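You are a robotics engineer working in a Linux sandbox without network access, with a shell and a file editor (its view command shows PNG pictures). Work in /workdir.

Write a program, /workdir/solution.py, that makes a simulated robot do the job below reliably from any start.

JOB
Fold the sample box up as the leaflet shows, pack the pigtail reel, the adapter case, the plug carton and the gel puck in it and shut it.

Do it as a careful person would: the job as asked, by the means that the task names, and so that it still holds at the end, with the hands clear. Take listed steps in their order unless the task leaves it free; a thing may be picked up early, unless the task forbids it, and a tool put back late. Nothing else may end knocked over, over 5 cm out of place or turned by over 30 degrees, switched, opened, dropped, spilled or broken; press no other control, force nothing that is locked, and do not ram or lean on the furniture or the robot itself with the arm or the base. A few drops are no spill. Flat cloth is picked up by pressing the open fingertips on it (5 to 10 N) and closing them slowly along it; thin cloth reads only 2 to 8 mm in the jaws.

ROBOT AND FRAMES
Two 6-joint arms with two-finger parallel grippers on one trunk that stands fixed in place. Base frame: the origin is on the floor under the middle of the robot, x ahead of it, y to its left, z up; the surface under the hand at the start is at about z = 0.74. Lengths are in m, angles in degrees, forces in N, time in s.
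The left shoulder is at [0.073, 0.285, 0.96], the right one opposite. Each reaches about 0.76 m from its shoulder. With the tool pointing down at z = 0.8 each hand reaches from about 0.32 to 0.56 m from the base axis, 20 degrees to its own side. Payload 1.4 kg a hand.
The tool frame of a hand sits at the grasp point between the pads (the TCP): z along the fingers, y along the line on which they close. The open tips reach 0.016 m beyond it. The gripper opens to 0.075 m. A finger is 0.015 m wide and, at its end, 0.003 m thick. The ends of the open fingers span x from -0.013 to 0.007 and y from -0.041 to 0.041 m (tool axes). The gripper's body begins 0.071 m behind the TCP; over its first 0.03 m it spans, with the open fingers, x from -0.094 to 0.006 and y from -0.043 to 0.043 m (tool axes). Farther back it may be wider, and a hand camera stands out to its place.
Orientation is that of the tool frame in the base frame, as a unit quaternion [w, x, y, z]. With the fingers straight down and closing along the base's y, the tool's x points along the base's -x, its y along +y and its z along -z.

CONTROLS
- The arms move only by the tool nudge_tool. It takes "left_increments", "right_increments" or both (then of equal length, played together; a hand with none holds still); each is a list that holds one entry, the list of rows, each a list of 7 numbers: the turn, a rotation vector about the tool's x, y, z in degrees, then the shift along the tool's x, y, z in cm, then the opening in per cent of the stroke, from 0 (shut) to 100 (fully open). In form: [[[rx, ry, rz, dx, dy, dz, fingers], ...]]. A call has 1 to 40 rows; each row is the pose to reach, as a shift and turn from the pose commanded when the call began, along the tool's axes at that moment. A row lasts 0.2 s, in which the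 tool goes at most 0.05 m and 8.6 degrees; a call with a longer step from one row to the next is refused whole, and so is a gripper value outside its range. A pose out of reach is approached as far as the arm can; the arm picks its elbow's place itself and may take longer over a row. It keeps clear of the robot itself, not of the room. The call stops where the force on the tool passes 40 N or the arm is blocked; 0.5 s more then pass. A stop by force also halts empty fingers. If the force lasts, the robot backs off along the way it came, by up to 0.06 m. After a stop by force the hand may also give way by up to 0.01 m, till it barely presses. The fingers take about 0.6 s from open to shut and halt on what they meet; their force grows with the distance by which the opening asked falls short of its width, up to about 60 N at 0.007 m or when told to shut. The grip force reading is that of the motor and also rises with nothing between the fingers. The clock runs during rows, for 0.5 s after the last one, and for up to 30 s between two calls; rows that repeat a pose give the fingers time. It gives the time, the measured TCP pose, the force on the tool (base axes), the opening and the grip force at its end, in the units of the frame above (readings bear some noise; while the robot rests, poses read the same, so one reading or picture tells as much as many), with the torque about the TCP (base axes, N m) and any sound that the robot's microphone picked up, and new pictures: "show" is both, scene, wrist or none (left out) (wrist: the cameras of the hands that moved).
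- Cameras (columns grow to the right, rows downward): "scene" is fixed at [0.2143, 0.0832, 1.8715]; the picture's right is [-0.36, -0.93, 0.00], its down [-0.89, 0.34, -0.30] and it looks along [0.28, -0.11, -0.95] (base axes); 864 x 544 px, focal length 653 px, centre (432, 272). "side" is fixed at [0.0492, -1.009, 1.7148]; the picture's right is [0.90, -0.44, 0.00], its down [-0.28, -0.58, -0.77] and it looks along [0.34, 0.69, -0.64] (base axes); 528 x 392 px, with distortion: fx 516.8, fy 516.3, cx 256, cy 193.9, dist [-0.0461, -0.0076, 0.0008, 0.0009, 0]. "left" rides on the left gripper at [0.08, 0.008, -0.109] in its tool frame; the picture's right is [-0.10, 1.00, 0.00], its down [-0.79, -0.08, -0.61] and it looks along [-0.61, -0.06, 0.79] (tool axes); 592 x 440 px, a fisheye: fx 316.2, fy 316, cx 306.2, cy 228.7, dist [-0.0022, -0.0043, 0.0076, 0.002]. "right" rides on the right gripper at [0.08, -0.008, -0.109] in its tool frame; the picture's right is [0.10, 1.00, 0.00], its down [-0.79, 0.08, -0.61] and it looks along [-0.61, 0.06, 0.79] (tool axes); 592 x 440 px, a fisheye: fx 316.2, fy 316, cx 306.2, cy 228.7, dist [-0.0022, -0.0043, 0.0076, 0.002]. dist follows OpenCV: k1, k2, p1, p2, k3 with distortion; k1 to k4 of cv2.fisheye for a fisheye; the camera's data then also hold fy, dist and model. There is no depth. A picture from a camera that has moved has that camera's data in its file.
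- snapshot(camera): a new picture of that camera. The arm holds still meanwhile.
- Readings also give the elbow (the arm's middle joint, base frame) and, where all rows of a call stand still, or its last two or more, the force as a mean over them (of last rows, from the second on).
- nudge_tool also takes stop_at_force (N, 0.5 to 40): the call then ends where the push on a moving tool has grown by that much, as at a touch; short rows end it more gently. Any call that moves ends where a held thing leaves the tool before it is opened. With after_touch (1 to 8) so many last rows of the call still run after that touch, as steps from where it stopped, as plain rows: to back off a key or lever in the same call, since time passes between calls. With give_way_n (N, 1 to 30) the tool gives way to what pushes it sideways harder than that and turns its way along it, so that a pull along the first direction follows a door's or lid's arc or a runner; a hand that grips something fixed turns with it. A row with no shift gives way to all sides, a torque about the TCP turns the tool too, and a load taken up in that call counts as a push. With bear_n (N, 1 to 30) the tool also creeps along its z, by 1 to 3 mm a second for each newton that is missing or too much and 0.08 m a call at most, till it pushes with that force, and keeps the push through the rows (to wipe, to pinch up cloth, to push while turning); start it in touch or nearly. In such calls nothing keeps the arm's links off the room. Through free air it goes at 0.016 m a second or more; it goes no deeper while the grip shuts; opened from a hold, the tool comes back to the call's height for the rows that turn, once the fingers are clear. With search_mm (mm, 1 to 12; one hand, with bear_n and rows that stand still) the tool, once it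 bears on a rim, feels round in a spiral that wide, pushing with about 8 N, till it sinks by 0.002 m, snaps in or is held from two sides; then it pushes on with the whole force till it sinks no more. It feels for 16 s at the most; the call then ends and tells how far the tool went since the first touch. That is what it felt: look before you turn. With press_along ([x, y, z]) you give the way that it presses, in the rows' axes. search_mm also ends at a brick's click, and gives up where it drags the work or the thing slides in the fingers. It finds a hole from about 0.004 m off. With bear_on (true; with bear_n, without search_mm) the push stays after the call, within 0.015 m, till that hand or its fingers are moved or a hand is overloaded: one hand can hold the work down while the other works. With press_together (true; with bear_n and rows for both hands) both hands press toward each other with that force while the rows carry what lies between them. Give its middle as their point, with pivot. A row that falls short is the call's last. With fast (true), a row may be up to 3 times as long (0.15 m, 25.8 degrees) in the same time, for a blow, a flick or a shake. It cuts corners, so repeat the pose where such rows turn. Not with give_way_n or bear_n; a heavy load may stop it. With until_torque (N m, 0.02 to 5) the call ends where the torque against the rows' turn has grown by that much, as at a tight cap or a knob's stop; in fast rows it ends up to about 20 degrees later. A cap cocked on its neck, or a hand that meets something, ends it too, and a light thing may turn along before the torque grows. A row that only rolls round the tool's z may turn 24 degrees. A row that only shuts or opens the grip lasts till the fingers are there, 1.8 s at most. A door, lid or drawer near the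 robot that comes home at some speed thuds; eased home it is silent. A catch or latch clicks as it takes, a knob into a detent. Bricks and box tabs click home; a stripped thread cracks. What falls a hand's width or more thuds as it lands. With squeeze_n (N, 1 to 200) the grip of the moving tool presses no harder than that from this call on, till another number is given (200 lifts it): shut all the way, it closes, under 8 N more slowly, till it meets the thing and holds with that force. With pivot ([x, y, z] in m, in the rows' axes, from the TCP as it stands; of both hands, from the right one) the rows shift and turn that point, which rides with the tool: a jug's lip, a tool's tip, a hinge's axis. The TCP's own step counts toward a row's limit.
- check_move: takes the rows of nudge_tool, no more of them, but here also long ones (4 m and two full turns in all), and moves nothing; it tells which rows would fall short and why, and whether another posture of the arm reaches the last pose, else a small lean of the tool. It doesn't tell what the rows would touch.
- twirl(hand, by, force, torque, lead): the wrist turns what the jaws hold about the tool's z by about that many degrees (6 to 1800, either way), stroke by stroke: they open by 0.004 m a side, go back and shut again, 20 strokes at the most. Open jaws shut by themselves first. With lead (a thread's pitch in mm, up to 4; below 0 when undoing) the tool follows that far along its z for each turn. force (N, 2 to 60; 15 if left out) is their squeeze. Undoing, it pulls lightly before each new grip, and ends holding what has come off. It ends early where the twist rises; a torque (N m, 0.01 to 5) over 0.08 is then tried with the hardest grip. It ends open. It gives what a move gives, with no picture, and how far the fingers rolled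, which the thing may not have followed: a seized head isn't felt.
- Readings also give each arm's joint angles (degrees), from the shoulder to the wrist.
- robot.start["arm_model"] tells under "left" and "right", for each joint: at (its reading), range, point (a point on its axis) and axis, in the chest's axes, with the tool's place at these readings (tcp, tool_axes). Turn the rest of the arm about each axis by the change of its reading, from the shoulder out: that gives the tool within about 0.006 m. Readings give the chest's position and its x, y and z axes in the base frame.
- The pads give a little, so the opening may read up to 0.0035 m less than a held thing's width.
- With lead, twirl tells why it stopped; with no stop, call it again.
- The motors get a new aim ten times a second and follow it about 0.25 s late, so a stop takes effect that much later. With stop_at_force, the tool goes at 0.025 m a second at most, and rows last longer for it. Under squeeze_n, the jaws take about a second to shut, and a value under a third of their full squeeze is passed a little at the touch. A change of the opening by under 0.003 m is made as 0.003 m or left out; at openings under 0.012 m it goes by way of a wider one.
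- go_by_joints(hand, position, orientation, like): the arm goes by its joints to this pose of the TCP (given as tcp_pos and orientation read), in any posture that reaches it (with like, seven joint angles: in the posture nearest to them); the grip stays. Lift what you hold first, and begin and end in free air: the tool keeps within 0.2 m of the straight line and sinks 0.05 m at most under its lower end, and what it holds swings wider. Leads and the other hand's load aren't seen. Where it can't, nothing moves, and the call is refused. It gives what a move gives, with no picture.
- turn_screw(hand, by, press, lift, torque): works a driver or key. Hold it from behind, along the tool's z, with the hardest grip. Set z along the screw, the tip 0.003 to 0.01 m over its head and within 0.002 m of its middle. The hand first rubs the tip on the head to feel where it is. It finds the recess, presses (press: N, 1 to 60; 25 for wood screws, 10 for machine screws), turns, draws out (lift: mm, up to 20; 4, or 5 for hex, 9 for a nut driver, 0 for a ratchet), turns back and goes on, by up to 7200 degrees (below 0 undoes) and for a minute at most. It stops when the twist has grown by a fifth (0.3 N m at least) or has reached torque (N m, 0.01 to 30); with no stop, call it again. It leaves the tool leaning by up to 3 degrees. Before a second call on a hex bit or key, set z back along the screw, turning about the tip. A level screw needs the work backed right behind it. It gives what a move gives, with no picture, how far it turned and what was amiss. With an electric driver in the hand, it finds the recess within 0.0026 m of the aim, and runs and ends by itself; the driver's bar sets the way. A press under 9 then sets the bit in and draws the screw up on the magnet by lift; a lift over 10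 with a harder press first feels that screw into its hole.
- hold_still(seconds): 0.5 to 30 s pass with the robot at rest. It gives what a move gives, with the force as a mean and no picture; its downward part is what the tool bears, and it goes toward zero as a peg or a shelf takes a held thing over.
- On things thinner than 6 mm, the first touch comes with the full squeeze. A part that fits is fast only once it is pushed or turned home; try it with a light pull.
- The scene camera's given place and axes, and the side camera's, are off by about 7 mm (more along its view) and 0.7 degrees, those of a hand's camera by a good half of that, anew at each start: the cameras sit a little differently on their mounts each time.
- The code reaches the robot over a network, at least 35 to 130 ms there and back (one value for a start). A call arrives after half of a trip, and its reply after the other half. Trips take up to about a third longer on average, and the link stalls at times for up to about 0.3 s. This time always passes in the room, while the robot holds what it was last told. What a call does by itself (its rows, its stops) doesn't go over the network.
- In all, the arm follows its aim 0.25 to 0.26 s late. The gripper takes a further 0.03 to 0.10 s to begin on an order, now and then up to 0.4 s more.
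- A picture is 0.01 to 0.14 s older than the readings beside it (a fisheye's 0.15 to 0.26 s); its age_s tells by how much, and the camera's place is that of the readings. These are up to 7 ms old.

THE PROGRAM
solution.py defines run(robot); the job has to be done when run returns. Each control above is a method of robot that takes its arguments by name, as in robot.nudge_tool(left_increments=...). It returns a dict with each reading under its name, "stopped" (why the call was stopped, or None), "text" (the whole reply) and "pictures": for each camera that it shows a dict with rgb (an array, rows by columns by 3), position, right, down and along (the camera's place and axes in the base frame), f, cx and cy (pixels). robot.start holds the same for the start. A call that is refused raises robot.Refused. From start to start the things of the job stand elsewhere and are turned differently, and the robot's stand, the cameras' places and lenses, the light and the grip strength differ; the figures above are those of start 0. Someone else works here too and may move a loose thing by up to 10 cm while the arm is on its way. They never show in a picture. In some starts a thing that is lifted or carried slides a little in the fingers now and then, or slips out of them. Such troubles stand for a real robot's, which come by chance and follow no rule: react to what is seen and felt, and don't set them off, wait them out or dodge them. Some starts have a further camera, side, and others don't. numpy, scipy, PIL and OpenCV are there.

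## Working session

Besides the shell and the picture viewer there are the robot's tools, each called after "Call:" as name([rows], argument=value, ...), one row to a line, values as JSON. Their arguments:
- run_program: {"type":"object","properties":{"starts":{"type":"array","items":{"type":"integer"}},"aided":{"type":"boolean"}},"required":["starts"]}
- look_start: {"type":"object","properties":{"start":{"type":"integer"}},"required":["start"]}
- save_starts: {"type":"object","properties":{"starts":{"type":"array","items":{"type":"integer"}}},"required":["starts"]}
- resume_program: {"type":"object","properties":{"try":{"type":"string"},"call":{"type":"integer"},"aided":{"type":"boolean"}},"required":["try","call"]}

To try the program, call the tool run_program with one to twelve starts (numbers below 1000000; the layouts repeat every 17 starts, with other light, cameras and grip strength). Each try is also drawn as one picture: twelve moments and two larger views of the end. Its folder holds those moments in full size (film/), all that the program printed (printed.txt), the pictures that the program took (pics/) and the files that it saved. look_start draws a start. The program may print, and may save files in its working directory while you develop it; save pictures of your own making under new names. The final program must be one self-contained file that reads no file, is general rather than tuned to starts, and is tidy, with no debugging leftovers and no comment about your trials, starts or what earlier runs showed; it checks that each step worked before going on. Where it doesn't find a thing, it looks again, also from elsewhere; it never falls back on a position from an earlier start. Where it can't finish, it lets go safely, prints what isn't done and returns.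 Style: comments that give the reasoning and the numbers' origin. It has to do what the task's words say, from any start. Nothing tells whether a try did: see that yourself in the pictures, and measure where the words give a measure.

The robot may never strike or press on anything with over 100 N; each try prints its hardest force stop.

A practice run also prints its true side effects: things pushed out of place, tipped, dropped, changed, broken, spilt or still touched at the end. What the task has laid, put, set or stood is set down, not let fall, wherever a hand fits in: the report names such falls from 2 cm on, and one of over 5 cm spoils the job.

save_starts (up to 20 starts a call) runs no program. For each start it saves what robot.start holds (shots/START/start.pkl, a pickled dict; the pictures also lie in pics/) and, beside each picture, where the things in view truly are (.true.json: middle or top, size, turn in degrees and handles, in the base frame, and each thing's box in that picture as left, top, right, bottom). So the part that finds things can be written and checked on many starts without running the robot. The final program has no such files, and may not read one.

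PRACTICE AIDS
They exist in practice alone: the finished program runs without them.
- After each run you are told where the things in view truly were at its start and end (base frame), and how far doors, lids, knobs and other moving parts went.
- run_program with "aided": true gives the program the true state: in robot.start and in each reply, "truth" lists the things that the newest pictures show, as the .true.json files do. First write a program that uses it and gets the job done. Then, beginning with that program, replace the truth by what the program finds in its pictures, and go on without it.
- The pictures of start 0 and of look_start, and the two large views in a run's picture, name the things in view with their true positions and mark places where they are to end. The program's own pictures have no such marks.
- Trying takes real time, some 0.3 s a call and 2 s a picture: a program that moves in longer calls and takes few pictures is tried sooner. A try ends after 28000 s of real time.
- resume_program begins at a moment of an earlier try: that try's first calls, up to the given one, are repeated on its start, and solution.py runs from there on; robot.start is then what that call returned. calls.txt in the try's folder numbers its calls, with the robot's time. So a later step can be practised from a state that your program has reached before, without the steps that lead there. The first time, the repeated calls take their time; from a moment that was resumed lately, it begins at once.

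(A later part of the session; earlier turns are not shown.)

View /workdir/pics/ends107.png

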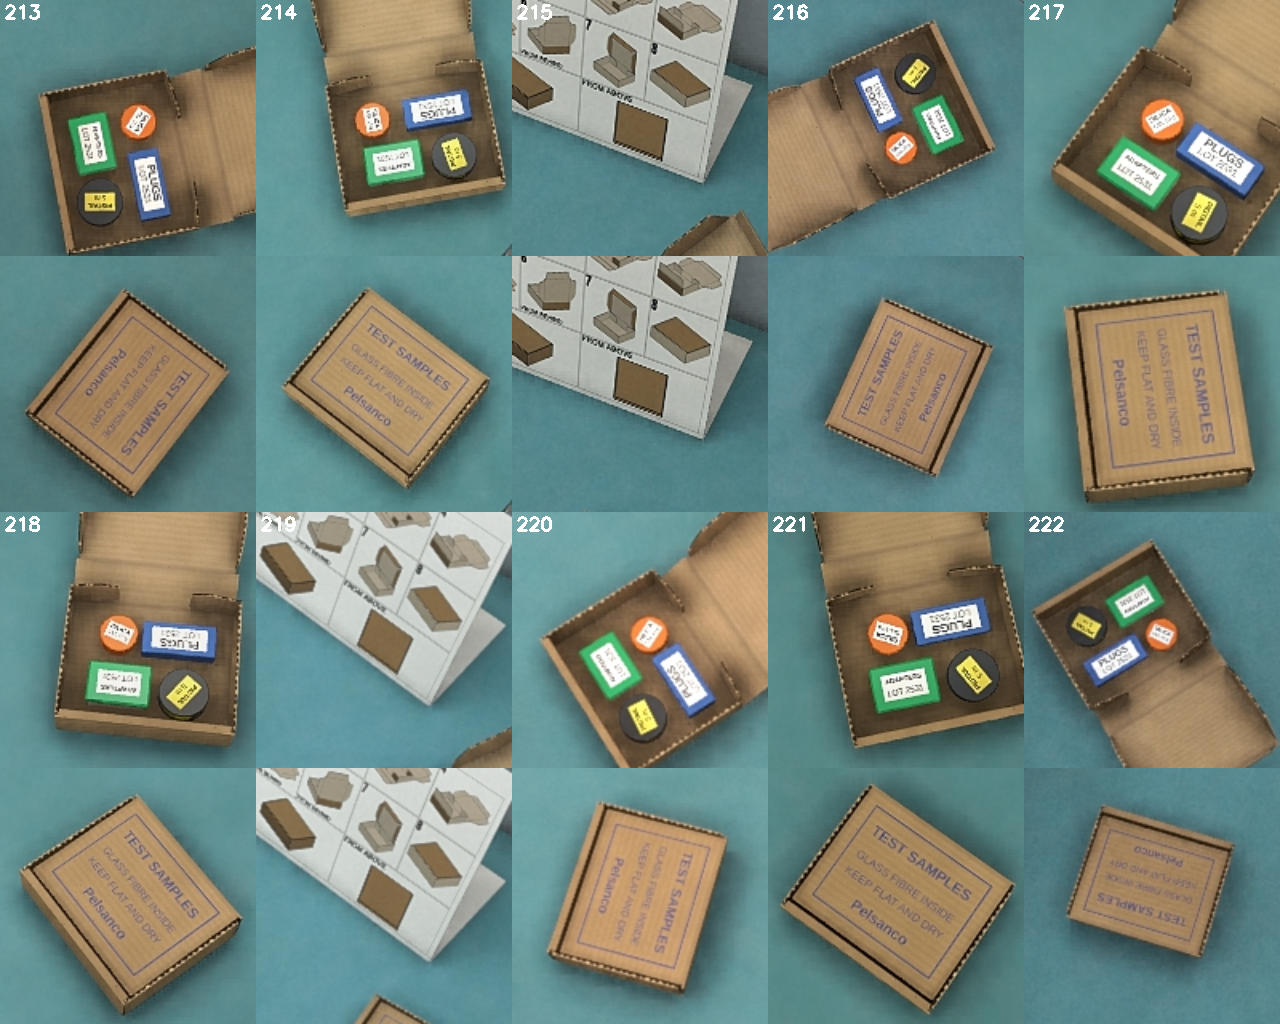

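Call:
run_program(starts=[223,224,225,226,227,228,229,330,431,532])

```text
start 223: the program ran to its end; ended at 1033 s after 664 calls; force stops 0; side effects: none; picture: runs/108_start223/film.png
truly, at the start (base frame, m): sample box middle [0.425, -0.085, 0.741], turned -99.0 degrees; pigtail reel middle [0.402, 0.245, 0.75], turned -93.0 degrees; sample box inside top [0.427, -0.086, 0.743], turned -99.0 degrees; adapter case middle [0.569, -0.292, 0.75], turned 21.0 degrees; plug carton middle [0.317, 0.146, 0.749], turned -150.0 degrees; gel puck middle [0.415, -0.313, 0.749], turned 147.0 degrees; sample box left front ear middle [0.344, 0.044, 0.741], turned to -0.0 degrees (shut 90.0, open 0.0); sample box inner wall middle [0.277, -0.061, 0.741], turned to 0.0 degrees (shut 90.0, open 0.0); sample box wall top middle [0.302, -0.065, 0.741], turned to -0.0 degrees (shut 90.0, open 0.0); sample box front wall middle [0.327, -0.069, 0.741], turned to -0.0 degrees (shut 90.0, open 0.0); sample box left side middle [0.444, 0.027, 0.741], turned to 0.0 degrees (shut 90.0, open 0.0); sample box right front ear middle [0.306, -0.181, 0.741], turned to -0.0 degrees (shut 90.0, open 0.0); sample box left back ear middle [0.541, 0.011, 0.741], turned to 0.0 degrees (shut 90.0, open 0.0); sample box right side middle [0.407, -0.198, 0.741], turned to 0.0 degrees (shut 90.0, open 0.0); sample box back wall middle [0.523, -0.102, 0.741], turned to -0.0 degrees (shut 90.0, open 0.0); sample box right back ear middle [0.504, -0.214, 0.741], turned to 0.0 degrees (shut 90.0, open 0.0)
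truly, at the end (base frame, m): sample box middle [0.427, 0.024, 0.741], turned 178.0 degrees; pigtail reel middle [0.388, 0.057, 0.753], turned -97.0 degrees; sample box inside top [0.427, 0.022, 0.743], turned 178.0 degrees; adapter case middle [0.456, 0.047, 0.753], turned -1.0 degrees; plug carton middle [0.395, -0.01, 0.752], turned -2.0 degrees; gel puck middle [0.461, -0.01, 0.752], turned 10.0 degrees; sample box wall top middle [0.429, 0.097, 0.787], turned to 89.4 degrees (shut 90.0, open 0.0); sample box front wall middle [0.429, 0.101, 0.764], turned to 89.3 degrees (shut 90.0, open 0.0); sample box inner wall middle [0.429, 0.094, 0.764], turned to 89.7 degrees (shut 90.0, open 0.0); sample box lid flap middle [0.429, 0.089, 0.762], turned to 84.7 degrees (shut 90.0, open 0.0); sample box left front ear middle [0.492, 0.095, 0.764], turned to 89.6 degrees (shut 90.0, open 0.0); sample box right side middle [0.335, 0.027, 0.764], turned to 89.6 degrees (shut 90.0, open 0.0); sample box right lid wing middle [0.339, 0.022, 0.766], turned to 87.6 degrees (shut 90.0, open 0.0); sample box right back ear middle [0.358, -0.047, 0.764], turned to 89.8 degrees (shut 90.0, open 0.0); sample box lid middle [0.427, 0.017, 0.783], turned to 95.0 degrees (shut 90.0, open 0.0); sample box back wall middle [0.424, -0.054, 0.764], turned to 87.7 degrees (shut 90.0, open 0.0)
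truly, parts that move: sample box left front ear turns from 90 (shut) to 0 (open) degrees: -0 at the start, -17.6 to 141.5 on the way, 89.6 at the end; sample box inner wall turns from 90 (shut) to 0 (open) degrees: 0 at the start, 0 to 109.3 on the way, 89.7 at the end; sample box wall top turns from 90 (shut) to 0 (open) degrees: -0 at the start, -0.4 to 98.9 on the way, 89.4 at the end; sample box front wall turns from 90 (shut) to 0 (open) degrees: -0 at the start, -0 to 92.2 on the way, 89.3 at the end; sample box left side turns from 90 (shut) to 0 (open) degrees: 0 at the start, 0 to 142.5 on the way, 89.6 at the end; sample box right front ear turns from 90 (shut) to 0 (open) degrees: -0 at the start, -10.2 to 141.9 on the way, 89.6 at the end; sample box left back ear turns from 90 (shut) to 0 (open) degrees: 0 at the start, -20.3 to 140.9 on the way, 89.3 at the end; sample box right side turns from 90 (shut) to 0 (open) degrees: 0 at the start, 0 to 139.3 on the way, 89.6 at the end
The box is folded, packed and shut.

start 224: the program ran to its end; ended at 315 s after 231 calls; force stops 0; side effects: none; picture: runs/108_start224/film.png
truly, at the start (base frame, m): sample box middle [0.437, -0.002, 0.741], turned -111.0 degrees; pigtail reel middle [0.441, 0.243, 0.75], turned 174.0 degrees; sample box inside top [0.439, -0.002, 0.743], turned -111.0 degrees; adapter case middle [0.431, -0.383, 0.75], turned -8.0 degrees; plug carton middle [0.508, 0.404, 0.749], turned -147.0 degrees; gel puck middle [0.651, -0.26, 0.749], turned 160.0 degrees; sample box right side middle [0.396, -0.108, 0.741], turned to 0.0 degrees (shut 90.0, open 0.0); sample box right front ear middle [0.301, -0.071, 0.741], turned to -0.0 degrees (shut 90.0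, open 0.0); sample box left front ear middle [0.383, 0.141, 0.741], turned to -0.0 degrees (shut 90.0, open 0.0); sample box inner wall middle [0.297, 0.052, 0.741], turned to 0.0 degrees (shut 90.0, open 0.0); sample box wall top middle [0.32, 0.043, 0.741], turned to -0.0 degrees (shut 90.0, open 0.0); sample box front wall middle [0.344, 0.034, 0.741], turned to -0.0 degrees (shut 90.0, open 0.0); sample box right back ear middle [0.488, -0.143, 0.741], turned to 0.0 degrees (shut 90.0, open 0.0); sample box left side middle [0.478, 0.105, 0.741], turned to 0.0 degrees (shut 90.0, open 0.0); sample box back wall middle [0.53, -0.037, 0.741], turned to -0.0 degrees (shut 90.0, open 0.0); sample box right lid wing middle [0.583, -0.169, 0.741], turned to 0.0 degrees (shut 90.0, open 0.0)
truly, at the end (base frame, m): sample box middle [0.394, -0.018, 0.741], turned -93.0 degrees; pigtail reel middle [0.369, 0.427, 0.75], turned -113.0 degrees; sample box inside top [0.396, -0.018, 0.743], turned -93.0 degrees; adapter case middle [0.36, -0.432, 0.75], turned -2.0 degrees; plug carton middle [0.508, 0.404, 0.749], turned -147.0 degrees; gel puck middle [0.44, -0.427, 0.749], turned 121.0 degrees; sample box right side middle [0.388, -0.132, 0.742], turned to 0.0 degrees (shut 90.0, open 0.0); sample box right front ear middle [0.286, -0.127, 0.742], turned to 0.1 degrees (shut 90.0, open 0.0); sample box left front ear middle [0.298, 0.101, 0.742], turned to 0.0 degrees (shut 90.0, open 0.0); sample box left side middle [0.4, 0.096, 0.742], turned to 0.0 degrees (shut 90.0, open 0.0); sample box right back ear middle [0.486, -0.137, 0.748], turned to 14.2 degrees (shut 90.0, open 0.0); sample box left back ear middle [0.498, 0.091, 0.742], turned to 0.1 degrees (shut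 90.0, open 0.0); sample box right lid wing middle [0.584, -0.132, 0.742], turned to 0.0 degrees (shut 90.0, open 0.0); sample box front wall middle [0.295, -0.013, 0.742], turned to 0.1 degrees (shut 90.0, open 0.0); sample box wall top middle [0.269, -0.012, 0.742], turned to -0.1 degrees (shut 90.0, open 0.0); sample box inner wall middle [0.243, -0.011, 0.742], turned to 0.1 degrees (shut 90.0, open 0.0)
truly, parts that move: sample box right side turns from 90 (shut) to 0 (open) degrees: 0 at the start, 0 to 6.7 on the way, 0 at the end; sample box right front ear turns from 90 (shut) to 0 (open) degrees: -0 at the start, -0 to 0.1 on the way, 0.1 at the end; sample box left front ear turns from 90 (shut) to 0 (open) degrees: -0 at the start, -0 to -0 on the way, 0 at the end; sample box inner wall turns from 90 (shut) to 0 (open) degrees: 0 at the start, 0 to 0.1 on the way, 0.1 at the end; sample box wall top turns from 90 (shut) to 0 (open) degrees: -0 at the start, -0.1 to -0 on the way, -0.1 at the end; sample box front wall turns from 90 (shut) to 0 (open) degrees: -0 at the start, -0 to 0.1 on the way, 0.1 at the end; sample box right back ear turns from 90 (shut) to 0 (open) degrees: 0 at the start, 0 to 88.5 on the way, 14.2 at the end; sample box left side turns from 90 (shut) to 0 (open) degrees: 0 at the start, 0 to 0 on the way, 0 at the end
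While folding a side up: the box isn't as it was last seen.
While folding a side up: the box isn't as it was last seen.
While folding a side up: the box isn't as it was last seen.
While folding a side up: the box isn't as it was last seen.
Giving up: folding a side up hasn't worked. Not done: the sides up, the ears in, the front wall up, its top creased, the front wall rolled over, the back wall up, the wings and the flap in, the items packed, the lid shut.

start 225: the program ran to its end; ended at 1175 s after 747 calls; force stops 0; side effects: none; picture: runs/108_start225/film.png
truly, at the start (base frame, m): sample box middle [0.464, -0.121, 0.741], turned 71.0 degrees; pigtail reel middle [0.425, 0.242, 0.75], turned -17.0 degrees; sample box inside top [0.462, -0.12, 0.743], turned 71.0 degrees; adapter case middle [0.39, -0.46, 0.75], turned 81.0 degrees; plug carton middle [0.351, 0.105, 0.749], turned -21.0 degrees; gel puck middle [0.233, -0.296, 0.749], turned -26.0 degrees; sample box left back ear middle [0.334, -0.197, 0.741], turned to 0.0 degrees (shut 90.0, open 0.0); sample box left lid wing middle [0.244, -0.156, 0.741], turned to 0.0 degrees (shut 90.0, open 0.0); sample box left side middle [0.427, -0.229, 0.741], turned to 0.0 degrees (shut 90.0, open 0.0); sample box back wall middle [0.37, -0.089, 0.741], turned to -0.0 degrees (shut 90.0, open 0.0); sample box lid middle [0.281, -0.059, 0.741], turned to 0.0 degrees (shut 90.0, open 0.0); sample box left front ear middle [0.523, -0.261, 0.741], turned to -0.0 degrees (shut 90.0, open 0.0); sample box lid flap middle [0.196, -0.03, 0.741], turned to 0.0 degrees (shut 90.0, open 0.0); sample box front wall middle [0.558, -0.152, 0.741], turned to -0.0 degrees (shut 90.0, open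 0.0); sample box right back ear middle [0.407, 0.019, 0.741], turned to 0.0 degrees (shut 90.0, open 0.0); sample box right lid wing middle [0.311, 0.041, 0.741], turned to 0.0 degrees (shut 90.0, open 0.0)
truly, at the end (base frame, m): sample box middle [0.418, 0.049, 0.741], turned -178.0 degrees; sample box inside top [0.418, 0.048, 0.743], turned -178.0 degrees; adapter case middle [0.45, 0.072, 0.753], turned -175.0 degrees; plug carton middle [0.384, 0.017, 0.752], turned -178.0 degrees; gel puck middle [0.459, 0.017, 0.752], turned -144.0 degrees; sample box right front ear middle [0.352, 0.12, 0.764], turned to 89.6 degrees (shut 90.0, open 0.0); sample box wall top middle [0.415, 0.123, 0.787], turned to 87.0 degrees (shut 90.0, open 0.0); sample box front wall middle [0.415, 0.126, 0.764], turned to 89.4 degrees (shut 90.0, open 0.0); sample box inner wall middle [0.415, 0.119, 0.765], turned to 92.1 degrees (shut 90.0, open 0.0); sample box lid flap middle [0.415, 0.114, 0.762], turned to 84.6 degrees (shut 90.0, open 0.0); sample box left front ear middle [0.478, 0.125, 0.764], turned to 89.6 degrees (shut 90.0, open 0.0); sample box right side middle [0.327, 0.045, 0.764], turned to 89.6 degrees (shut 90.0, open 0.0); sample box right lid wing middle [0.331, 0.041, 0.766], turned to 87.6 degrees (shut 90.0, open 0.0); sample box lid middle [0.418, 0.042, 0.783], turned to 95.1 degrees (shut 90.0, open 0.0); sample box back wall middle [0.422, -0.028, 0.764], turned to 87.6 degrees (shut 90.0, open 0.0); sample box left side middle [0.51, 0.053, 0.764], turned to 89.6 degrees (shut 90.0, open 0.0)
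truly, parts that move: sample box left back ear turns from 90 (shut) to 0 (open) degrees: 0 at the start, -27.5 to 141.1 on the way, 89.5 at the end; sample box left lid wing turns from 90 (shut) to 0 (open) degrees: 0 at the start, -0.5 to 149 on the way, 87.6 at the end; sample box left side turns from 90 (shut) to 0 (open) degrees: 0 at the start, 0 to 145.3 on the way, 89.6 at the end; sample box back wall turns from 90 (shut) to 0 (open) degrees: -0 at the start, -5.4 to 90.6 on the way, 87.6 at the end; sample box lid turns from 90 (shut) to 0 (open) degrees: 0 at the start, -1.4 to 95.1 on the way, 95.1 at the end; sample box left front ear turns from 90 (shut) to 0 (open) degrees: -0 at the start, -25.3 to 141.4 on the way, 89.6 at the end; sample box lid flap turns from 90 (shut) to 0 (open) degrees: 0 at the start, -0.6 to 122.6 on the way, 84.6 at the end; sample box front wall turns from 90 (shut) to 0 (open) degrees: -0 at the start, -0 to 92.1 on the way, 89.4 at the end
The box is folded, packed and shut.

start 226: the program ran to its end; ended at 1109 s after 677 calls; force stops 0; side effects: none; picture: runs/108_start226/film.png
truly, at the start (base frame, m): sample box middle [0.412, 0.194, 0.741], turned -144.0 degrees; pigtail reel middle [0.535, 0.427, 0.75], turned 171.0 degrees; sample box inside top [0.413, 0.193, 0.743], turned -144.0 degrees; adapter case middle [0.53, -0.156, 0.75], turned 7.0 degrees; plug carton middle [0.399, 0.443, 0.749], turned 179.0 degrees; gel puck middle [0.505, -0.258, 0.749], turned -139.0 degrees; sample box wall top middle [0.338, 0.295, 0.741], turned to -0.0 degrees (shut 90.0, open 0.0); sample box inner wall middle [0.323, 0.316, 0.741], turned to 0.0 degrees (shut 90.0, open 0.0); sample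 box front wall middle [0.353, 0.275, 0.741], turned to -0.0 degrees (shut 90.0, open 0.0); sample box right front ear middle [0.259, 0.209, 0.741], turned to -0.0 degrees (shut 90.0, open 0.0); sample box right side middle [0.319, 0.127, 0.741], turned to 0.0 degrees (shut 90.0, open 0.0); sample box left front ear middle [0.444, 0.344, 0.741], turned to -0.0 degrees (shut 90.0, open 0.0); sample box left side middle [0.504, 0.262, 0.741], turned to 0.0 degrees (shut 90.0, open 0.0); sample box back wall middle [0.47, 0.114, 0.741], turned to -0.0 degrees (shut 90.0, open 0.0); sample box right back ear middle [0.378, 0.047, 0.741], turned to 0.0 degrees (shut 90.0, open 0.0); sample box left back ear middle [0.562, 0.182, 0.741], turned to 0.0 degrees (shut 90.0, open 0.0)
truly, at the end (base frame, m): sample box middle [0.432, 0.031, 0.741], turned -180.0 degrees; pigtail reel middle [0.392, 0.059, 0.753], turned -154.0 degrees; sample box inside top [0.432, 0.029, 0.743], turned -180.0 degrees; adapter case middle [0.465, 0.052, 0.753], turned 4.0 degrees; plug carton middle [0.403, -0.004, 0.752], turned -1.0 degrees; gel puck middle [0.475, -0.002, 0.752], turned -66.0 degrees; sample box right front ear middle [0.369, 0.104, 0.764], turned to 89.6 degrees (shut 90.0, open 0.0); sample box wall top middle [0.432, 0.105, 0.787], turned to 85.1 degrees (shut 90.0, open 0.0); sample box front wall middle [0.432, 0.108, 0.764], turned to 89.4 degrees (shut 90.0, open 0.0); sample box inner wall middle [0.432, 0.101, 0.765], turned to 94.0 degrees (shut 90.0, open 0.0); sample box lid flap middle [0.432, 0.096, 0.763], turned to 85.8 degrees (shut 90.0, open 0.0); sample box left front ear middle [0.495, 0.104, 0.764], turned to 89.6 degrees (shut 90.0, open 0.0);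 sample box right side middle [0.34, 0.031, 0.764], turned to 89.5 degrees (shut 90.0, open 0.0); sample box right lid wing middle [0.344, 0.027, 0.767], turned to 87.6 degrees (shut 90.0, open 0.0); sample box lid middle [0.432, 0.025, 0.784], turned to 93.9 degrees (shut 90.0, open 0.0); sample box right back ear middle [0.366, -0.042, 0.764], turned to 90.4 degrees (shut 90.0, open 0.0)
truly, parts that move: sample box wall top turns from 90 (shut) to 0 (open) degrees: -0 at the start, -0.1 to 97.7 on the way, 85.1 at the end; sample box inner wall turns from 90 (shut) to 0 (open) degrees: 0 at the start, 0 to 110.4 on the way, 94 at the end; sample box front wall turns from 90 (shut) to 0 (open) degrees: -0 at the start, -0 to 91.9 on the way, 89.4 at the end; sample box right front ear turns from 90 (shut) to 0 (open) degrees: -0 at the start, -24.1 to 141.4 on the way, 89.6 at the end; sample box right side turns from 90 (shut) to 0 (open) degrees: 0 at the start, 0 to 144.8 on the way, 89.5 at the end; sample box left front ear turns from 90 (shut) to 0 (open) degrees: -0 at the start, -15.3 to 140.9 on the way, 89.6 at the end; sample box left side turns from 90 (shut) to 0 (open) degrees: 0 at the start, 0 to 141.7 on the way, 89.5 at the end; sample box back wall turns from 90 (shut) to 0 (open) degrees: -0 at the start, -5 to 90.6 on the way, 87.2 at the end
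The box is folded, packed and shut.

start 227: the program ran to its end; ended at 1063 s after 652 calls; force stops 0; side effects: none; picture: runs/108_start227/film.png
truly, at the start (base frame, m): sample box middle [0.4, 0.058, 0.741], turned -121.0 degrees; pigtail reel middle [0.659, 0.159, 0.75], turned -14.0 degrees; sample box inside top [0.401, 0.057, 0.743], turned -121.0 degrees; adapter case middle [0.545, -0.333, 0.75], turned -127.0 degrees; plug carton middle [0.336, 0.41, 0.749], turned 129.0 degrees; gel puck middle [0.447, -0.267, 0.749], turned 93.0 degrees; sample box left front ear middle [0.372, 0.208, 0.741], turned to -0.0 degrees (shut 90.0, open 0.0); sample box front wall middle [0.315, 0.109, 0.741], turned to -0.0 degrees (shut 90.0, open 0.0); sample box wall top middle [0.293, 0.122, 0.741], turned to -0.0 degrees (shut 90.0, open 0.0); sample box inner wall middle [0.271, 0.136, 0.741], turned to -0.0 degrees (shut 90.0, open 0.0); sample box left side middle [0.459, 0.155, 0.741], turned to 0.0 degrees (shut 90.0, open 0.0); sample box right front ear middle [0.253, 0.013, 0.741], turned to -0.0 degrees (shut 90.0, open 0.0); sample box left back ear middle [0.543, 0.104, 0.741], turned to 0.0 degrees (shut 90.0, open 0.0); sample box back wall middle [0.485, 0.006, 0.741], turned to -0.0 degrees (shut 90.0, open 0.0); sample box right side middle [0.34, -0.04, 0.741], turned to 0.0 degrees (shut 90.0, open 0.0); sample box right back ear middle [0.425, -0.091, 0.741], turned to 0.0 degrees (shut 90.0, open 0.0)
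truly, at the end (base frame, m): sample box middle [0.432, 0.044, 0.741], turned -177.0 degrees; pigtail reel middle [0.388, 0.073, 0.753], turned -98.0 degrees; sample box inside top [0.432, 0.043, 0.743], turned -177.0 degrees; adapter case middle [0.46, 0.068, 0.753], turned -175.0 degrees; plug carton middle [0.405, 0.013, 0.752], turned -177.0 degrees; gel puck middle [0.47, 0.014, 0.752], turned 140.0 degrees; sample box right front ear middle [0.364, 0.114, 0.764], turned to 89.6 degrees (shut 90.0, open 0.0); sample box wall top middle [0.427, 0.118, 0.787], turned to 88.2 degrees (shut 90.0, open 0.0); sample box front wall middle [0.427, 0.121, 0.764], turned to 89.4 degrees (shut 90.0, open 0.0); sample box inner wall middle [0.428, 0.114, 0.765], turned to 90.9 degrees (shut 90.0, open 0.0); sample box lid flap middle [0.428, 0.109, 0.762], turned to 84.3 degrees (shut 90.0, open 0.0); sample box left front ear middle [0.49, 0.121, 0.764], turned to 89.6 degrees (shut 90.0, open 0.0); sample box right side middle [0.34, 0.039, 0.764], turned to 89.7 degrees (shut 90.0, open 0.0); sample box right lid wing middle [0.344, 0.034, 0.766], turned to 87.6 degrees (shut 90.0, open 0.0); sample box right back ear middle [0.37, -0.033, 0.764], turned to 89.4 degrees (shut 90.0, open 0.0); sample box lid middle [0.432, 0.037, 0.783], turned to 95.3 degrees (shut 90.0, open 0.0)
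truly, parts that move: sample box left front ear turns from 90 (shut) to 0 (open) degrees: -0 at the start, -23.1 to 141.1 on the way, 89.6 at the end; sample box front wall turns from 90 (shut) to 0 (open) degrees: -0 at the start, -0 to 91.9 on the way, 89.4 at the end; sample box wall top turns from 90 (shut) to 0 (open) degrees: -0 at the start, -0.6 to 98.9 on the way, 88.2 at the end; sample box inner wall turns from 90 (shut) to 0 (open) degrees: -0 at the start, -0 to 109.1 on the way, 90.9 at the end; sample box left side turns from 90 (shut) to 0 (open) degrees: 0 at the start, 0 to 144.4 on the way, 89.7 at the end; sample box right front ear turns from 90 (shut) to 0 (open) degrees: -0 at the start, -12.8 to 141.7 on the way, 89.6 at the end; sample box left back ear turns from 90 (shut) to 0 (open) degrees: 0 at the start, -24.2 to 141.5 on the way, 89.4 at the end; sample box back wall turns from 90 (shut) to 0 (open) degrees: -0 at the start, -2.9 to 90.6 on the way, 87.2 at the end
The box is folded, packed and shut.

start 228: the program ran to its end; ended at 1100 s after 652 calls; force stops 0; side effects: none; picture: runs/108_start228/film.png
truly, at the start (base frame, m): sample box middle [0.366, -0.05, 0.741], turned -63.0 degrees; pigtail reel middle [0.508, 0.291, 0.75], turned -121.0 degrees; sample box inside top [0.368, -0.049, 0.743], turned -63.0 degrees; adapter case middle [0.547, -0.228, 0.75], turned 85.0 degrees; plug carton middle [0.42, 0.207, 0.749], turned 70.0 degrees; gel puck middle [0.293, -0.284, 0.749], turned 16.0 degrees; sample box front wall middle [0.278, -0.095, 0.741], turned to 0.0 degrees (shut 90.0, open 0.0); sample box wall top middle [0.255, -0.107, 0.741], turned to 0.0 degrees (shut 90.0, open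 0.0); sample box inner wall middle [0.232, -0.118, 0.741], turned to 0.0 degrees (shut 90.0, open 0.0); sample box right front ear middle [0.327, -0.198, 0.741], turned to 0.0 degrees (shut 90.0, open 0.0); sample box left side middle [0.314, 0.052, 0.741], turned to 0.0 degrees (shut 90.0, open 0.0); sample box left back ear middle [0.402, 0.096, 0.741], turned to 0.0 degrees (shut 90.0, open 0.0); sample box right side middle [0.418, -0.152, 0.741], turned to -0.0 degrees (shut 90.0, open 0.0); sample box left front ear middle [0.224, 0.005, 0.741], turned to 0.0 degrees (shut 90.0, open 0.0); sample box back wall middle [0.455, -0.005, 0.741], turned to 0.0 degrees (shut 90.0, open 0.0); sample box left lid wing middle [0.494, 0.132, 0.741], turned to 0.0 degrees (shut 90.0, open 0.0)
truly, at the end (base frame, m): sample box middle [0.427, 0.037, 0.741], turned -177.0 degrees; pigtail reel middle [0.384, 0.059, 0.753], turned 148.0 degrees; sample box inside top [0.427, 0.035, 0.743], turned -177.0 degrees; adapter case middle [0.457, 0.057, 0.753], turned 5.0 degrees; plug carton middle [0.396, 0.003, 0.752], turned -178.0 degrees; sample box wall top middle [0.423, 0.111, 0.787], turned to 83.1 degrees (shut 90.0, open 0.0); sample box right front ear middle [0.36, 0.108, 0.764], turned to 89.6 degrees (shut 90.0, open 0.0); sample box front wall middle [0.423, 0.114, 0.764], turned to 89.4 degrees (shut 90.0, open 0.0); sample box inner wall middle [0.424, 0.107, 0.765], turned to 96.0 degrees (shut 90.0, open 0.0); sample box lid flap middle [0.424, 0.102, 0.762], turned to 84.8 degrees (shut 90.0, open 0.0); sample box left front ear middle [0.486, 0.113, 0.764], turned to 89.6 degrees (shut 90.0, open 0.0); sample box right side middle [0.335, 0.033, 0.764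], turned to 89.6 degrees (shut 90.0, open 0.0); sample box right lid wing middle [0.339, 0.028, 0.766], turned to 87.6 degrees (shut 90.0, open 0.0); sample box right back ear middle [0.364, -0.039, 0.764], turned to 90.0 degrees (shut 90.0, open 0.0); sample box lid middle [0.427, 0.03, 0.783], turned to 94.9 degrees (shut 90.0, open 0.0); sample box back wall middle [0.43, -0.04, 0.764], turned to 87.8 degrees (shut 90.0, open 0.0)
truly, parts that move: sample box front wall turns from 90 (shut) to 0 (open) degrees: 0 at the start, 0 to 91.5 on the way, 89.4 at the end; sample box wall top turns from 90 (shut) to 0 (open) degrees: 0 at the start, -0.2 to 91 on the way, 83.1 at the end; sample box inner wall turns from 90 (shut) to 0 (open) degrees: 0 at the start, 0 to 109.4 on the way, 96 at the end; sample box right front ear turns from 90 (shut) to 0 (open) degrees: 0 at the start, -14.2 to 140.5 on the way, 89.6 at the end; sample box left side turns from 90 (shut) to 0 (open) degrees: 0 at the start, 0 to 143.7 on the way, 89.6 at the end; sample box left back ear turns from 90 (shut) to 0 (open) degrees: 0 at the start, -23.4 to 141.5 on the way, 89.4 at the end; sample box right side turns from 90 (shut) to 0 (open) degrees: -0 at the start, -0 to 141.2 on the way, 89.6 at the end; sample box left front ear turns from 90 (shut) to 0 (open) degrees: 0 at the start, -21 to 141.3 on the way, 89.6 at the end
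The box is folded, packed and shut.

start 229: the program ran to its end; ended at 975 s after 605 calls; force stops 0; side effects: none; picture: runs/108_start229/film.png
truly, at the start (base frame, m): sample box middle [0.405, -0.031, 0.741], turned -89.0 degrees; pigtail reel middle [0.48, 0.312, 0.75], turned 4.0 degrees; sample box inside top [0.406, -0.031, 0.743], turned -89.0 degrees; adapter case middle [0.579, -0.227, 0.75], turned -121.0 degrees; plug carton middle [0.269, 0.209, 0.749], turned -17.0 degrees; gel puck middle [0.45, -0.275, 0.749], turned 174.0 degrees; sample box left front ear middle [0.302, 0.082, 0.741], turned to -0.0 degrees (shut 90.0, open 0.0); sample box left side middle [0.403, 0.083, 0.741], turned to 0.0 degrees (shut 90.0, open 0.0); sample box front wall middle [0.305, -0.032, 0.741], turned to -0.0 degrees (shut 90.0, open 0.0); sample box wall top middle [0.279, -0.032, 0.741], turned to -0.0 degrees (shut 90.0, open 0.0); sample box inner wall middle [0.254, -0.032, 0.741], turned to 0.0 degrees (shut 90.0, open 0.0); sample box left back ear middle [0.502, 0.084, 0.741], turned to 0.0 degrees (shut 90.0, open 0.0); sample box back wall middle [0.504, -0.03, 0.741], turned to -0.0 degrees (shut 90.0, open 0.0); sample box right front ear middle [0.304, -0.146, 0.741], turned to -0.0 degrees (shut 90.0, open 0.0); sample box right side middle [0.406, -0.145, 0.741], turned to 0.0 degrees (shut 90.0, open 0.0); sample box left lid wing middle [0.6, 0.076, 0.741], turned to 0.0 degrees (shut 90.0, open 0.0)
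truly, at the end (base frame, m): sample box middle [0.437, 0.058, 0.741], turned -174.0 degrees; pigtail reel middle [0.393, 0.082, 0.753], turned -73.0 degrees; sample box inside top [0.437, 0.056, 0.743], turned -174.0 degrees; adapter case middle [0.467, 0.081, 0.753], turned -172.0 degrees; plug carton middle [0.409, 0.018, 0.752], turned -173.0 degrees; sample box wall top middle [0.429, 0.131, 0.787], turned to 88.8 degrees (shut 90.0, open 0.0); sample box right front ear middle [0.367, 0.124, 0.764], turned to 89.6 degrees (shut 90.0, open 0.0); sample box front wall middle [0.429, 0.134, 0.764], turned to 89.3 degrees (shut 90.0, open 0.0); sample box inner wall middle [0.43, 0.127, 0.765], turned to 90.3 degrees (shut 90.0, open 0.0); sample box lid flap middle [0.43, 0.122, 0.762], turned to 84.3 degrees (shut 90.0, open 0.0); sample box left front ear middle [0.492, 0.138, 0.764], turned to 89.6 degrees (shut 90.0, open 0.0); sample box right side middle [0.346, 0.048, 0.764], turned to 89.7 degrees (shut 90.0, open 0.0); sample box right lid wing middle [0.351, 0.043, 0.766], turned to 87.6 degrees (shut 90.0, open 0.0); sample box lid middle [0.438, 0.051, 0.783], turned to 95.3 degrees (shut 90.0, open 0.0); sample box right back ear middle [0.38, -0.023, 0.764], turned to 89.4 degrees (shut 90.0, open 0.0); sample box back wall middle [0.446, -0.02, 0.764], turned to 87.4 degrees (shut 90.0, open 0.0)
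truly, parts that move: sample box left front ear turns from 90 (shut) to 0 (open) degrees: -0 at the start, -23 to 141.4 on the way, 89.6 at the end; sample box left side turns from 90 (shut) to 0 (open) degrees: 0 at the start, 0 to 144.4 on the way, 89.7 at the end; sample box front wall turns from 90 (shut) to 0 (open) degrees: -0 at the start, -0 to 91.9 on the way, 89.3 at the end; sample box wall top turns from 90 (shut) to 0 (open) degrees: -0 at the start, -0.4 to 98.4 on the way, 88.8 at the end; sample box inner wall turns from 90 (shut) to 0 (open) degrees: 0 at the start, 0 to 104.9 on the way, 90.3 at the end; sample box left back ear turns from 90 (shut) to 0 (open) degrees: 0 at the start, -25.2 to 141.1 on the way, 89.4 at the end; sample box back wall turns from 90 (shut) to 0 (open) degrees: -0 at the start, -5.6 to 90.6 on the way, 87.4 at the end; sample box right front ear turns from 90 (shut) to 0 (open) degrees: -0 at the start, -19.8 to 141.6 on the way, 89.6 at the end
The box is folded, packed and shut.

start 330: the program ran to its end; ended at 1044 s after 678 calls; force stops 0; side effects: none; picture: runs/108_start330/film.png
truly, at the start (base frame, m): sample box middle [0.366, -0.05, 0.741], turned -63.0 degrees; pigtail reel middle [0.508, 0.291, 0.75], turned -121.0 degrees; sample box inside top [0.368, -0.049, 0.743], turned -63.0 degrees; adapter case middle [0.547, -0.228, 0.75], turned 85.0 degrees; plug carton middle [0.42, 0.207, 0.749], turned 70.0 degrees; gel puck middle [0.293, -0.284, 0.749], turned 16.0 degrees; sample box left side middle [0.314, 0.052, 0.741], turned to 0.0 degrees (shut 90.0, open 0.0); sample box left back ear middle [0.402, 0.096, 0.741], turned to 0.0 degrees (shut 90.0, open 0.0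); sample box left front ear middle [0.224, 0.005, 0.741], turned to 0.0 degrees (shut 90.0, open 0.0); sample box back wall middle [0.455, -0.005, 0.741], turned to 0.0 degrees (shut 90.0, open 0.0); sample box left lid wing middle [0.494, 0.132, 0.741], turned to 0.0 degrees (shut 90.0, open 0.0); sample box front wall middle [0.278, -0.095, 0.741], turned to 0.0 degrees (shut 90.0, open 0.0); sample box wall top middle [0.255, -0.107, 0.741], turned to 0.0 degrees (shut 90.0, open 0.0); sample box lid middle [0.538, 0.038, 0.741], turned to -0.0 degrees (shut 90.0, open 0.0); sample box inner wall middle [0.232, -0.118, 0.741], turned to 0.0 degrees (shut 90.0, open 0.0); sample box right side middle [0.418, -0.152, 0.741], turned to -0.0 degrees (shut 90.0, open 0.0)
truly, at the end (base frame, m): sample box middle [0.421, 0.034, 0.741], turned -178.0 degrees; pigtail reel middle [0.378, 0.058, 0.753], turned -64.0 degrees; sample box inside top [0.421, 0.032, 0.743], turned -178.0 degrees; adapter case middle [0.452, 0.055, 0.753], turned 5.0 degrees; plug carton middle [0.389, -0.003, 0.752], turned -179.0 degrees; gel puck middle [0.463, 0.001, 0.752], turned 74.0 degrees; sample box right front ear middle [0.356, 0.105, 0.764], turned to 89.6 degrees (shut 90.0, open 0.0); sample box wall top middle [0.419, 0.107, 0.787], turned to 86.8 degrees (shut 90.0, open 0.0); sample box front wall middle [0.419, 0.11, 0.764], turned to 89.4 degrees (shut 90.0, open 0.0); sample box inner wall middle [0.419, 0.103, 0.765], turned to 92.3 degrees (shut 90.0, open 0.0); sample box lid flap middle [0.42, 0.099, 0.763], turned to 84.7 degrees (shut 90.0, open 0.0); sample box left front ear middle [0.482, 0.109, 0.764], turned to 89.6 degrees (shut 90.0, open 0.0); sample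 box right side middle [0.33, 0.031, 0.764], turned to 89.6 degrees (shut 90.0, open 0.0); sample box right back ear middle [0.357, -0.042, 0.764], turned to 89.4 degrees (shut 90.0, open 0.0); sample box right lid wing middle [0.334, 0.026, 0.766], turned to 87.6 degrees (shut 90.0, open 0.0); sample box lid middle [0.422, 0.027, 0.784], turned to 94.9 degrees (shut 90.0, open 0.0)
truly, parts that move: sample box left side turns from 90 (shut) to 0 (open) degrees: 0 at the start, 0 to 145.7 on the way, 89.6 at the end; sample box left back ear turns from 90 (shut) to 0 (open) degrees: 0 at the start, -28.2 to 141.6 on the way, 89.5 at the end; sample box left front ear turns from 90 (shut) to 0 (open) degrees: 0 at the start, -26.3 to 141.3 on the way, 89.6 at the end; sample box back wall turns from 90 (shut) to 0 (open) degrees: 0 at the start, -6 to 90.6 on the way, 87.3 at the end; sample box left lid wing turns from 90 (shut) to 0 (open) degrees: 0 at the start, -0.3 to 149.4 on the way, 87.6 at the end; sample box front wall turns from 90 (shut) to 0 (open) degrees: 0 at the start, 0 to 92 on the way, 89.4 at the end; sample box wall top turns from 90 (shut) to 0 (open) degrees: 0 at the start, 0 to 97.6 on the way, 86.8 at the end; sample box lid turns from 90 (shut) to 0 (open) degrees: -0 at the start, -1.4 to 94.9 on the way, 94.9 at the end
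The box is folded, packed and shut.

start 431: the program ran to its end; ended at 1058 s after 647 calls; force stops 0; side effects: none; picture: runs/108_start431/film.png
truly, at the start (base frame, m): sample box middle [0.4, 0.058, 0.741], turned -121.0 degrees; pigtail reel middle [0.659, 0.159, 0.75], turned -14.0 degrees; sample box inside top [0.401, 0.057, 0.743], turned -121.0 degrees; adapter case middle [0.545, -0.333, 0.75], turned -127.0 degrees; plug carton middle [0.336, 0.41, 0.749], turned 129.0 degrees; gel puck middle [0.447, -0.267, 0.749], turned 93.0 degrees; sample box right side middle [0.34, -0.04, 0.741], turned to 0.0 degrees (shut 90.0, open 0.0); sample box right front ear middle [0.253, 0.013, 0.741], turned to -0.0 degrees (shut 90.0, open 0.0); sample box right back ear middle [0.425, -0.091, 0.741], turned to 0.0 degrees (shut 90.0, open 0.0); sample box front wall middle [0.315, 0.109, 0.741], turned to -0.0 degrees (shut 90.0, open 0.0); sample box wall top middle [0.293, 0.122, 0.741], turned to -0.0 degrees (shut 90.0, open 0.0); sample box inner wall middle [0.271, 0.136, 0.741], turned to -0.0 degrees (shut 90.0, open 0.0); sample box back wall middle [0.485, 0.006, 0.741], turned to -0.0 degrees (shut 90.0, open 0.0); sample box right lid wing middle [0.513, -0.133, 0.741], turned to 0.0 degrees (shut 90.0, open 0.0); sample box left front ear middle [0.372, 0.208, 0.741], turned to -0.0 degrees (shut 90.0, open 0.0); sample box lid middle [0.565, -0.042, 0.741], turned to 0.0 degrees (shut 90.0, open 0.0)
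truly, at the end (base frame, m): sample box middle [0.428, 0.052, 0.741], turned -176.0 degrees; pigtail reel middle [0.382, 0.079, 0.753], turned -58.0 degrees; sample box inside top [0.428, 0.05, 0.743], turned -176.0 degrees; adapter case middle [0.458, 0.076, 0.753], turned -174.0 degrees; plug carton middle [0.399, 0.017, 0.752], turned -176.0 degrees; gel puck middle [0.467, 0.022, 0.752], turned -179.0 degrees; sample box wall top middle [0.423, 0.126, 0.787], turned to 88.0 degrees (shut 90.0, open 0.0); sample box right front ear middle [0.36, 0.121, 0.764], turned to 89.6 degrees (shut 90.0, open 0.0); sample box front wall middle [0.423, 0.129, 0.764], turned to 89.3 degrees (shut 90.0, open 0.0); sample box inner wall middle [0.423, 0.122, 0.765], turned to 91.1 degrees (shut 90.0, open 0.0); sample box lid flap middle [0.424, 0.117, 0.762], turned to 85.0 degrees (shut 90.0, open 0.0); sample box right side middle [0.337, 0.046, 0.764], turned to 89.6 degrees (shut 90.0, open 0.0); sample box right lid wing middle [0.341, 0.042, 0.766], turned to 87.6 degrees (shut 90.0, open 0.0); sample box lid middle [0.429, 0.046, 0.783], turned to 94.7 degrees (shut 90.0, open 0.0); sample box right back ear middle [0.367, -0.025, 0.764], turned to 89.9 degrees (shut 90.0, open 0.0); sample box back wall middle [0.433, -0.025, 0.764], turned to 87.9 degrees (shut 90.0, open 0.0)
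truly, parts that move: sample box right side turns from 90 (shut) to 0 (open) degrees: 0 at the start, 0 to 144.9 on the way, 89.6 at the end; sample box right front ear turns from 90 (shut) to 0 (open) degrees: -0 at the start, -24.5 to 141.3 on the way, 89.6 at the end; sample box right back ear turns from 90 (shut) to 0 (open) degrees: 0 at the start, -26.6 to 141.6 on the way, 89.9 at the end; sample box front wall turns from 90 (shut) to 0 (open) degrees: -0 at the start, -0 to 91.9 on the way, 89.3 at the end; sample box wall top turns from 90 (shut) to 0 (open) degrees: -0 at the start, -0.2 to 98.1 on the way, 88 at the end; sample box inner wall turns from 90 (shut) to 0 (open) degrees: -0 at the start, -0 to 110.3 on the way, 91.1 at the end; sample box back wall turns from 90 (shut) to 0 (open) degrees: -0 at the start, -5.4 to 90.6 on the way, 87.9 at the end; sample box right lid wing turns from 90 (shut) to 0 (open) degrees: 0 at the start, 0 to 149.2 on the way, 87.6 at the end
The box is folded, packed and shut.

start 532: the program ran to its end; ended at 1042 s after 669 calls; force stops 0; side effects: none; picture: runs/108_start532/film.png
truly, at the start (base frame, m): sample box middle [0.412, 0.194, 0.741], turned -144.0 degrees; pigtail reel middle [0.535, 0.427, 0.75], turned 171.0 degrees; sample box inside top [0.413, 0.193, 0.743], turned -144.0 degrees; adapter case middle [0.53, -0.156, 0.75], turned 7.0 degrees; plug carton middle [0.399, 0.443, 0.749], turned 179.0 degrees; gel puck middle [0.505, -0.258, 0.749], turned -139.0 degrees; sample box inner wall middle [0.323, 0.316, 0.741], turned to 0.0 degrees (shut 90.0, open 0.0); sample box wall top middle [0.338, 0.295, 0.741], turned to -0.0 degrees (shut 90.0, open 0.0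); sample box left front ear middle [0.444, 0.344, 0.741], turned to -0.0 degrees (shut 90.0, open 0.0); sample box front wall middle [0.353, 0.275, 0.741], turned to -0.0 degrees (shut 90.0, open 0.0); sample box right front ear middle [0.259, 0.209, 0.741], turned to -0.0 degrees (shut 90.0, open 0.0); sample box right lid wing middle [0.443, -0.025, 0.741], turned to 0.0 degrees (shut 90.0, open 0.0)
truly, at the end (base frame, m): sample box middle [0.429, 0.03, 0.741], turned -177.0 degrees; pigtail reel middle [0.387, 0.054, 0.753], turned -139.0 degrees; sample box inside top [0.429, 0.028, 0.743], turned -177.0 degrees; adapter case middle [0.463, 0.052, 0.753], turned 5.0 degrees; plug carton middle [0.4, -0.009, 0.752], turned 2.0 degrees; sample box wall top middle [0.426, 0.103, 0.787], turned to 86.8 degrees (shut 90.0, open 0.0); sample box right front ear middle [0.363, 0.101, 0.764], turned to 89.6 degrees (shut 90.0, open 0.0); sample box front wall middle [0.426, 0.107, 0.764], turned to 89.4 degrees (shut 90.0, open 0.0); sample box inner wall middle [0.426, 0.1, 0.765], turned to 92.3 degrees (shut 90.0, open 0.0); sample box lid flap middle [0.426, 0.095, 0.762], turned to 84.8 degrees (shut 90.0, open 0.0); sample box left front ear middle [0.489, 0.106, 0.764], turned to 89.6 degrees (shut 90.0, open 0.0); sample box right side middle [0.338, 0.026, 0.764], turned to 89.6 degrees (shut 90.0, open 0.0); sample box right lid wing middle [0.342, 0.021, 0.766], turned to 87.6 degrees (shut 90.0, open 0.0); sample box lid middle [0.43, 0.023, 0.783], turned to 94.9 degrees (shut 90.0, open 0.0); sample box back wall middle [0.433, -0.047, 0.764], turned to 87.7 degrees (shut 90.0, open 0.0); sample box left side middle [0.521, 0.034, 0.764], turned to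 89.6 degrees (shut 90.0, open 0.0)
truly, parts that move: sample box inner wall turns from 90 (shut) to 0 (open) degrees: 0 at the start, 0 to 109.3 on the way, 92.3 at the end; sample box wall top turns from 90 (shut) to 0 (open) degrees: -0 at the start, -0.2 to 98.4 on the way, 86.8 at the end; sample box left front ear turns from 90 (shut) to 0 (open) degrees: -0 at the start, -16.8 to 141 on the way, 89.6 at the end; sample box front wall turns from 90 (shut) to 0 (open) degrees: -0 at the start, -0 to 91.8 on the way, 89.4 at the end; sample box right front ear turns from 90 (shut) to 0 (open) degrees: -0 at the start, -15.7 to 140.7 on the way, 89.6 at the end; sample box right lid wing turns from 90 (shut) to 0 (open) degrees: 0 at the start, -0.1 to 150.1 on the way, 87.6 at the end; sample box left side turns from 90 (shut) to 0 (open) degrees: 0 at the start, 0 to 142.2 on the way, 89.6 at the end; sample box right side turns from 90 (shut) to 0 (open) degrees: 0 at the start, 0 to 141.8 on the way, 89.6 at the end
The box is folded, packed and shut.
```

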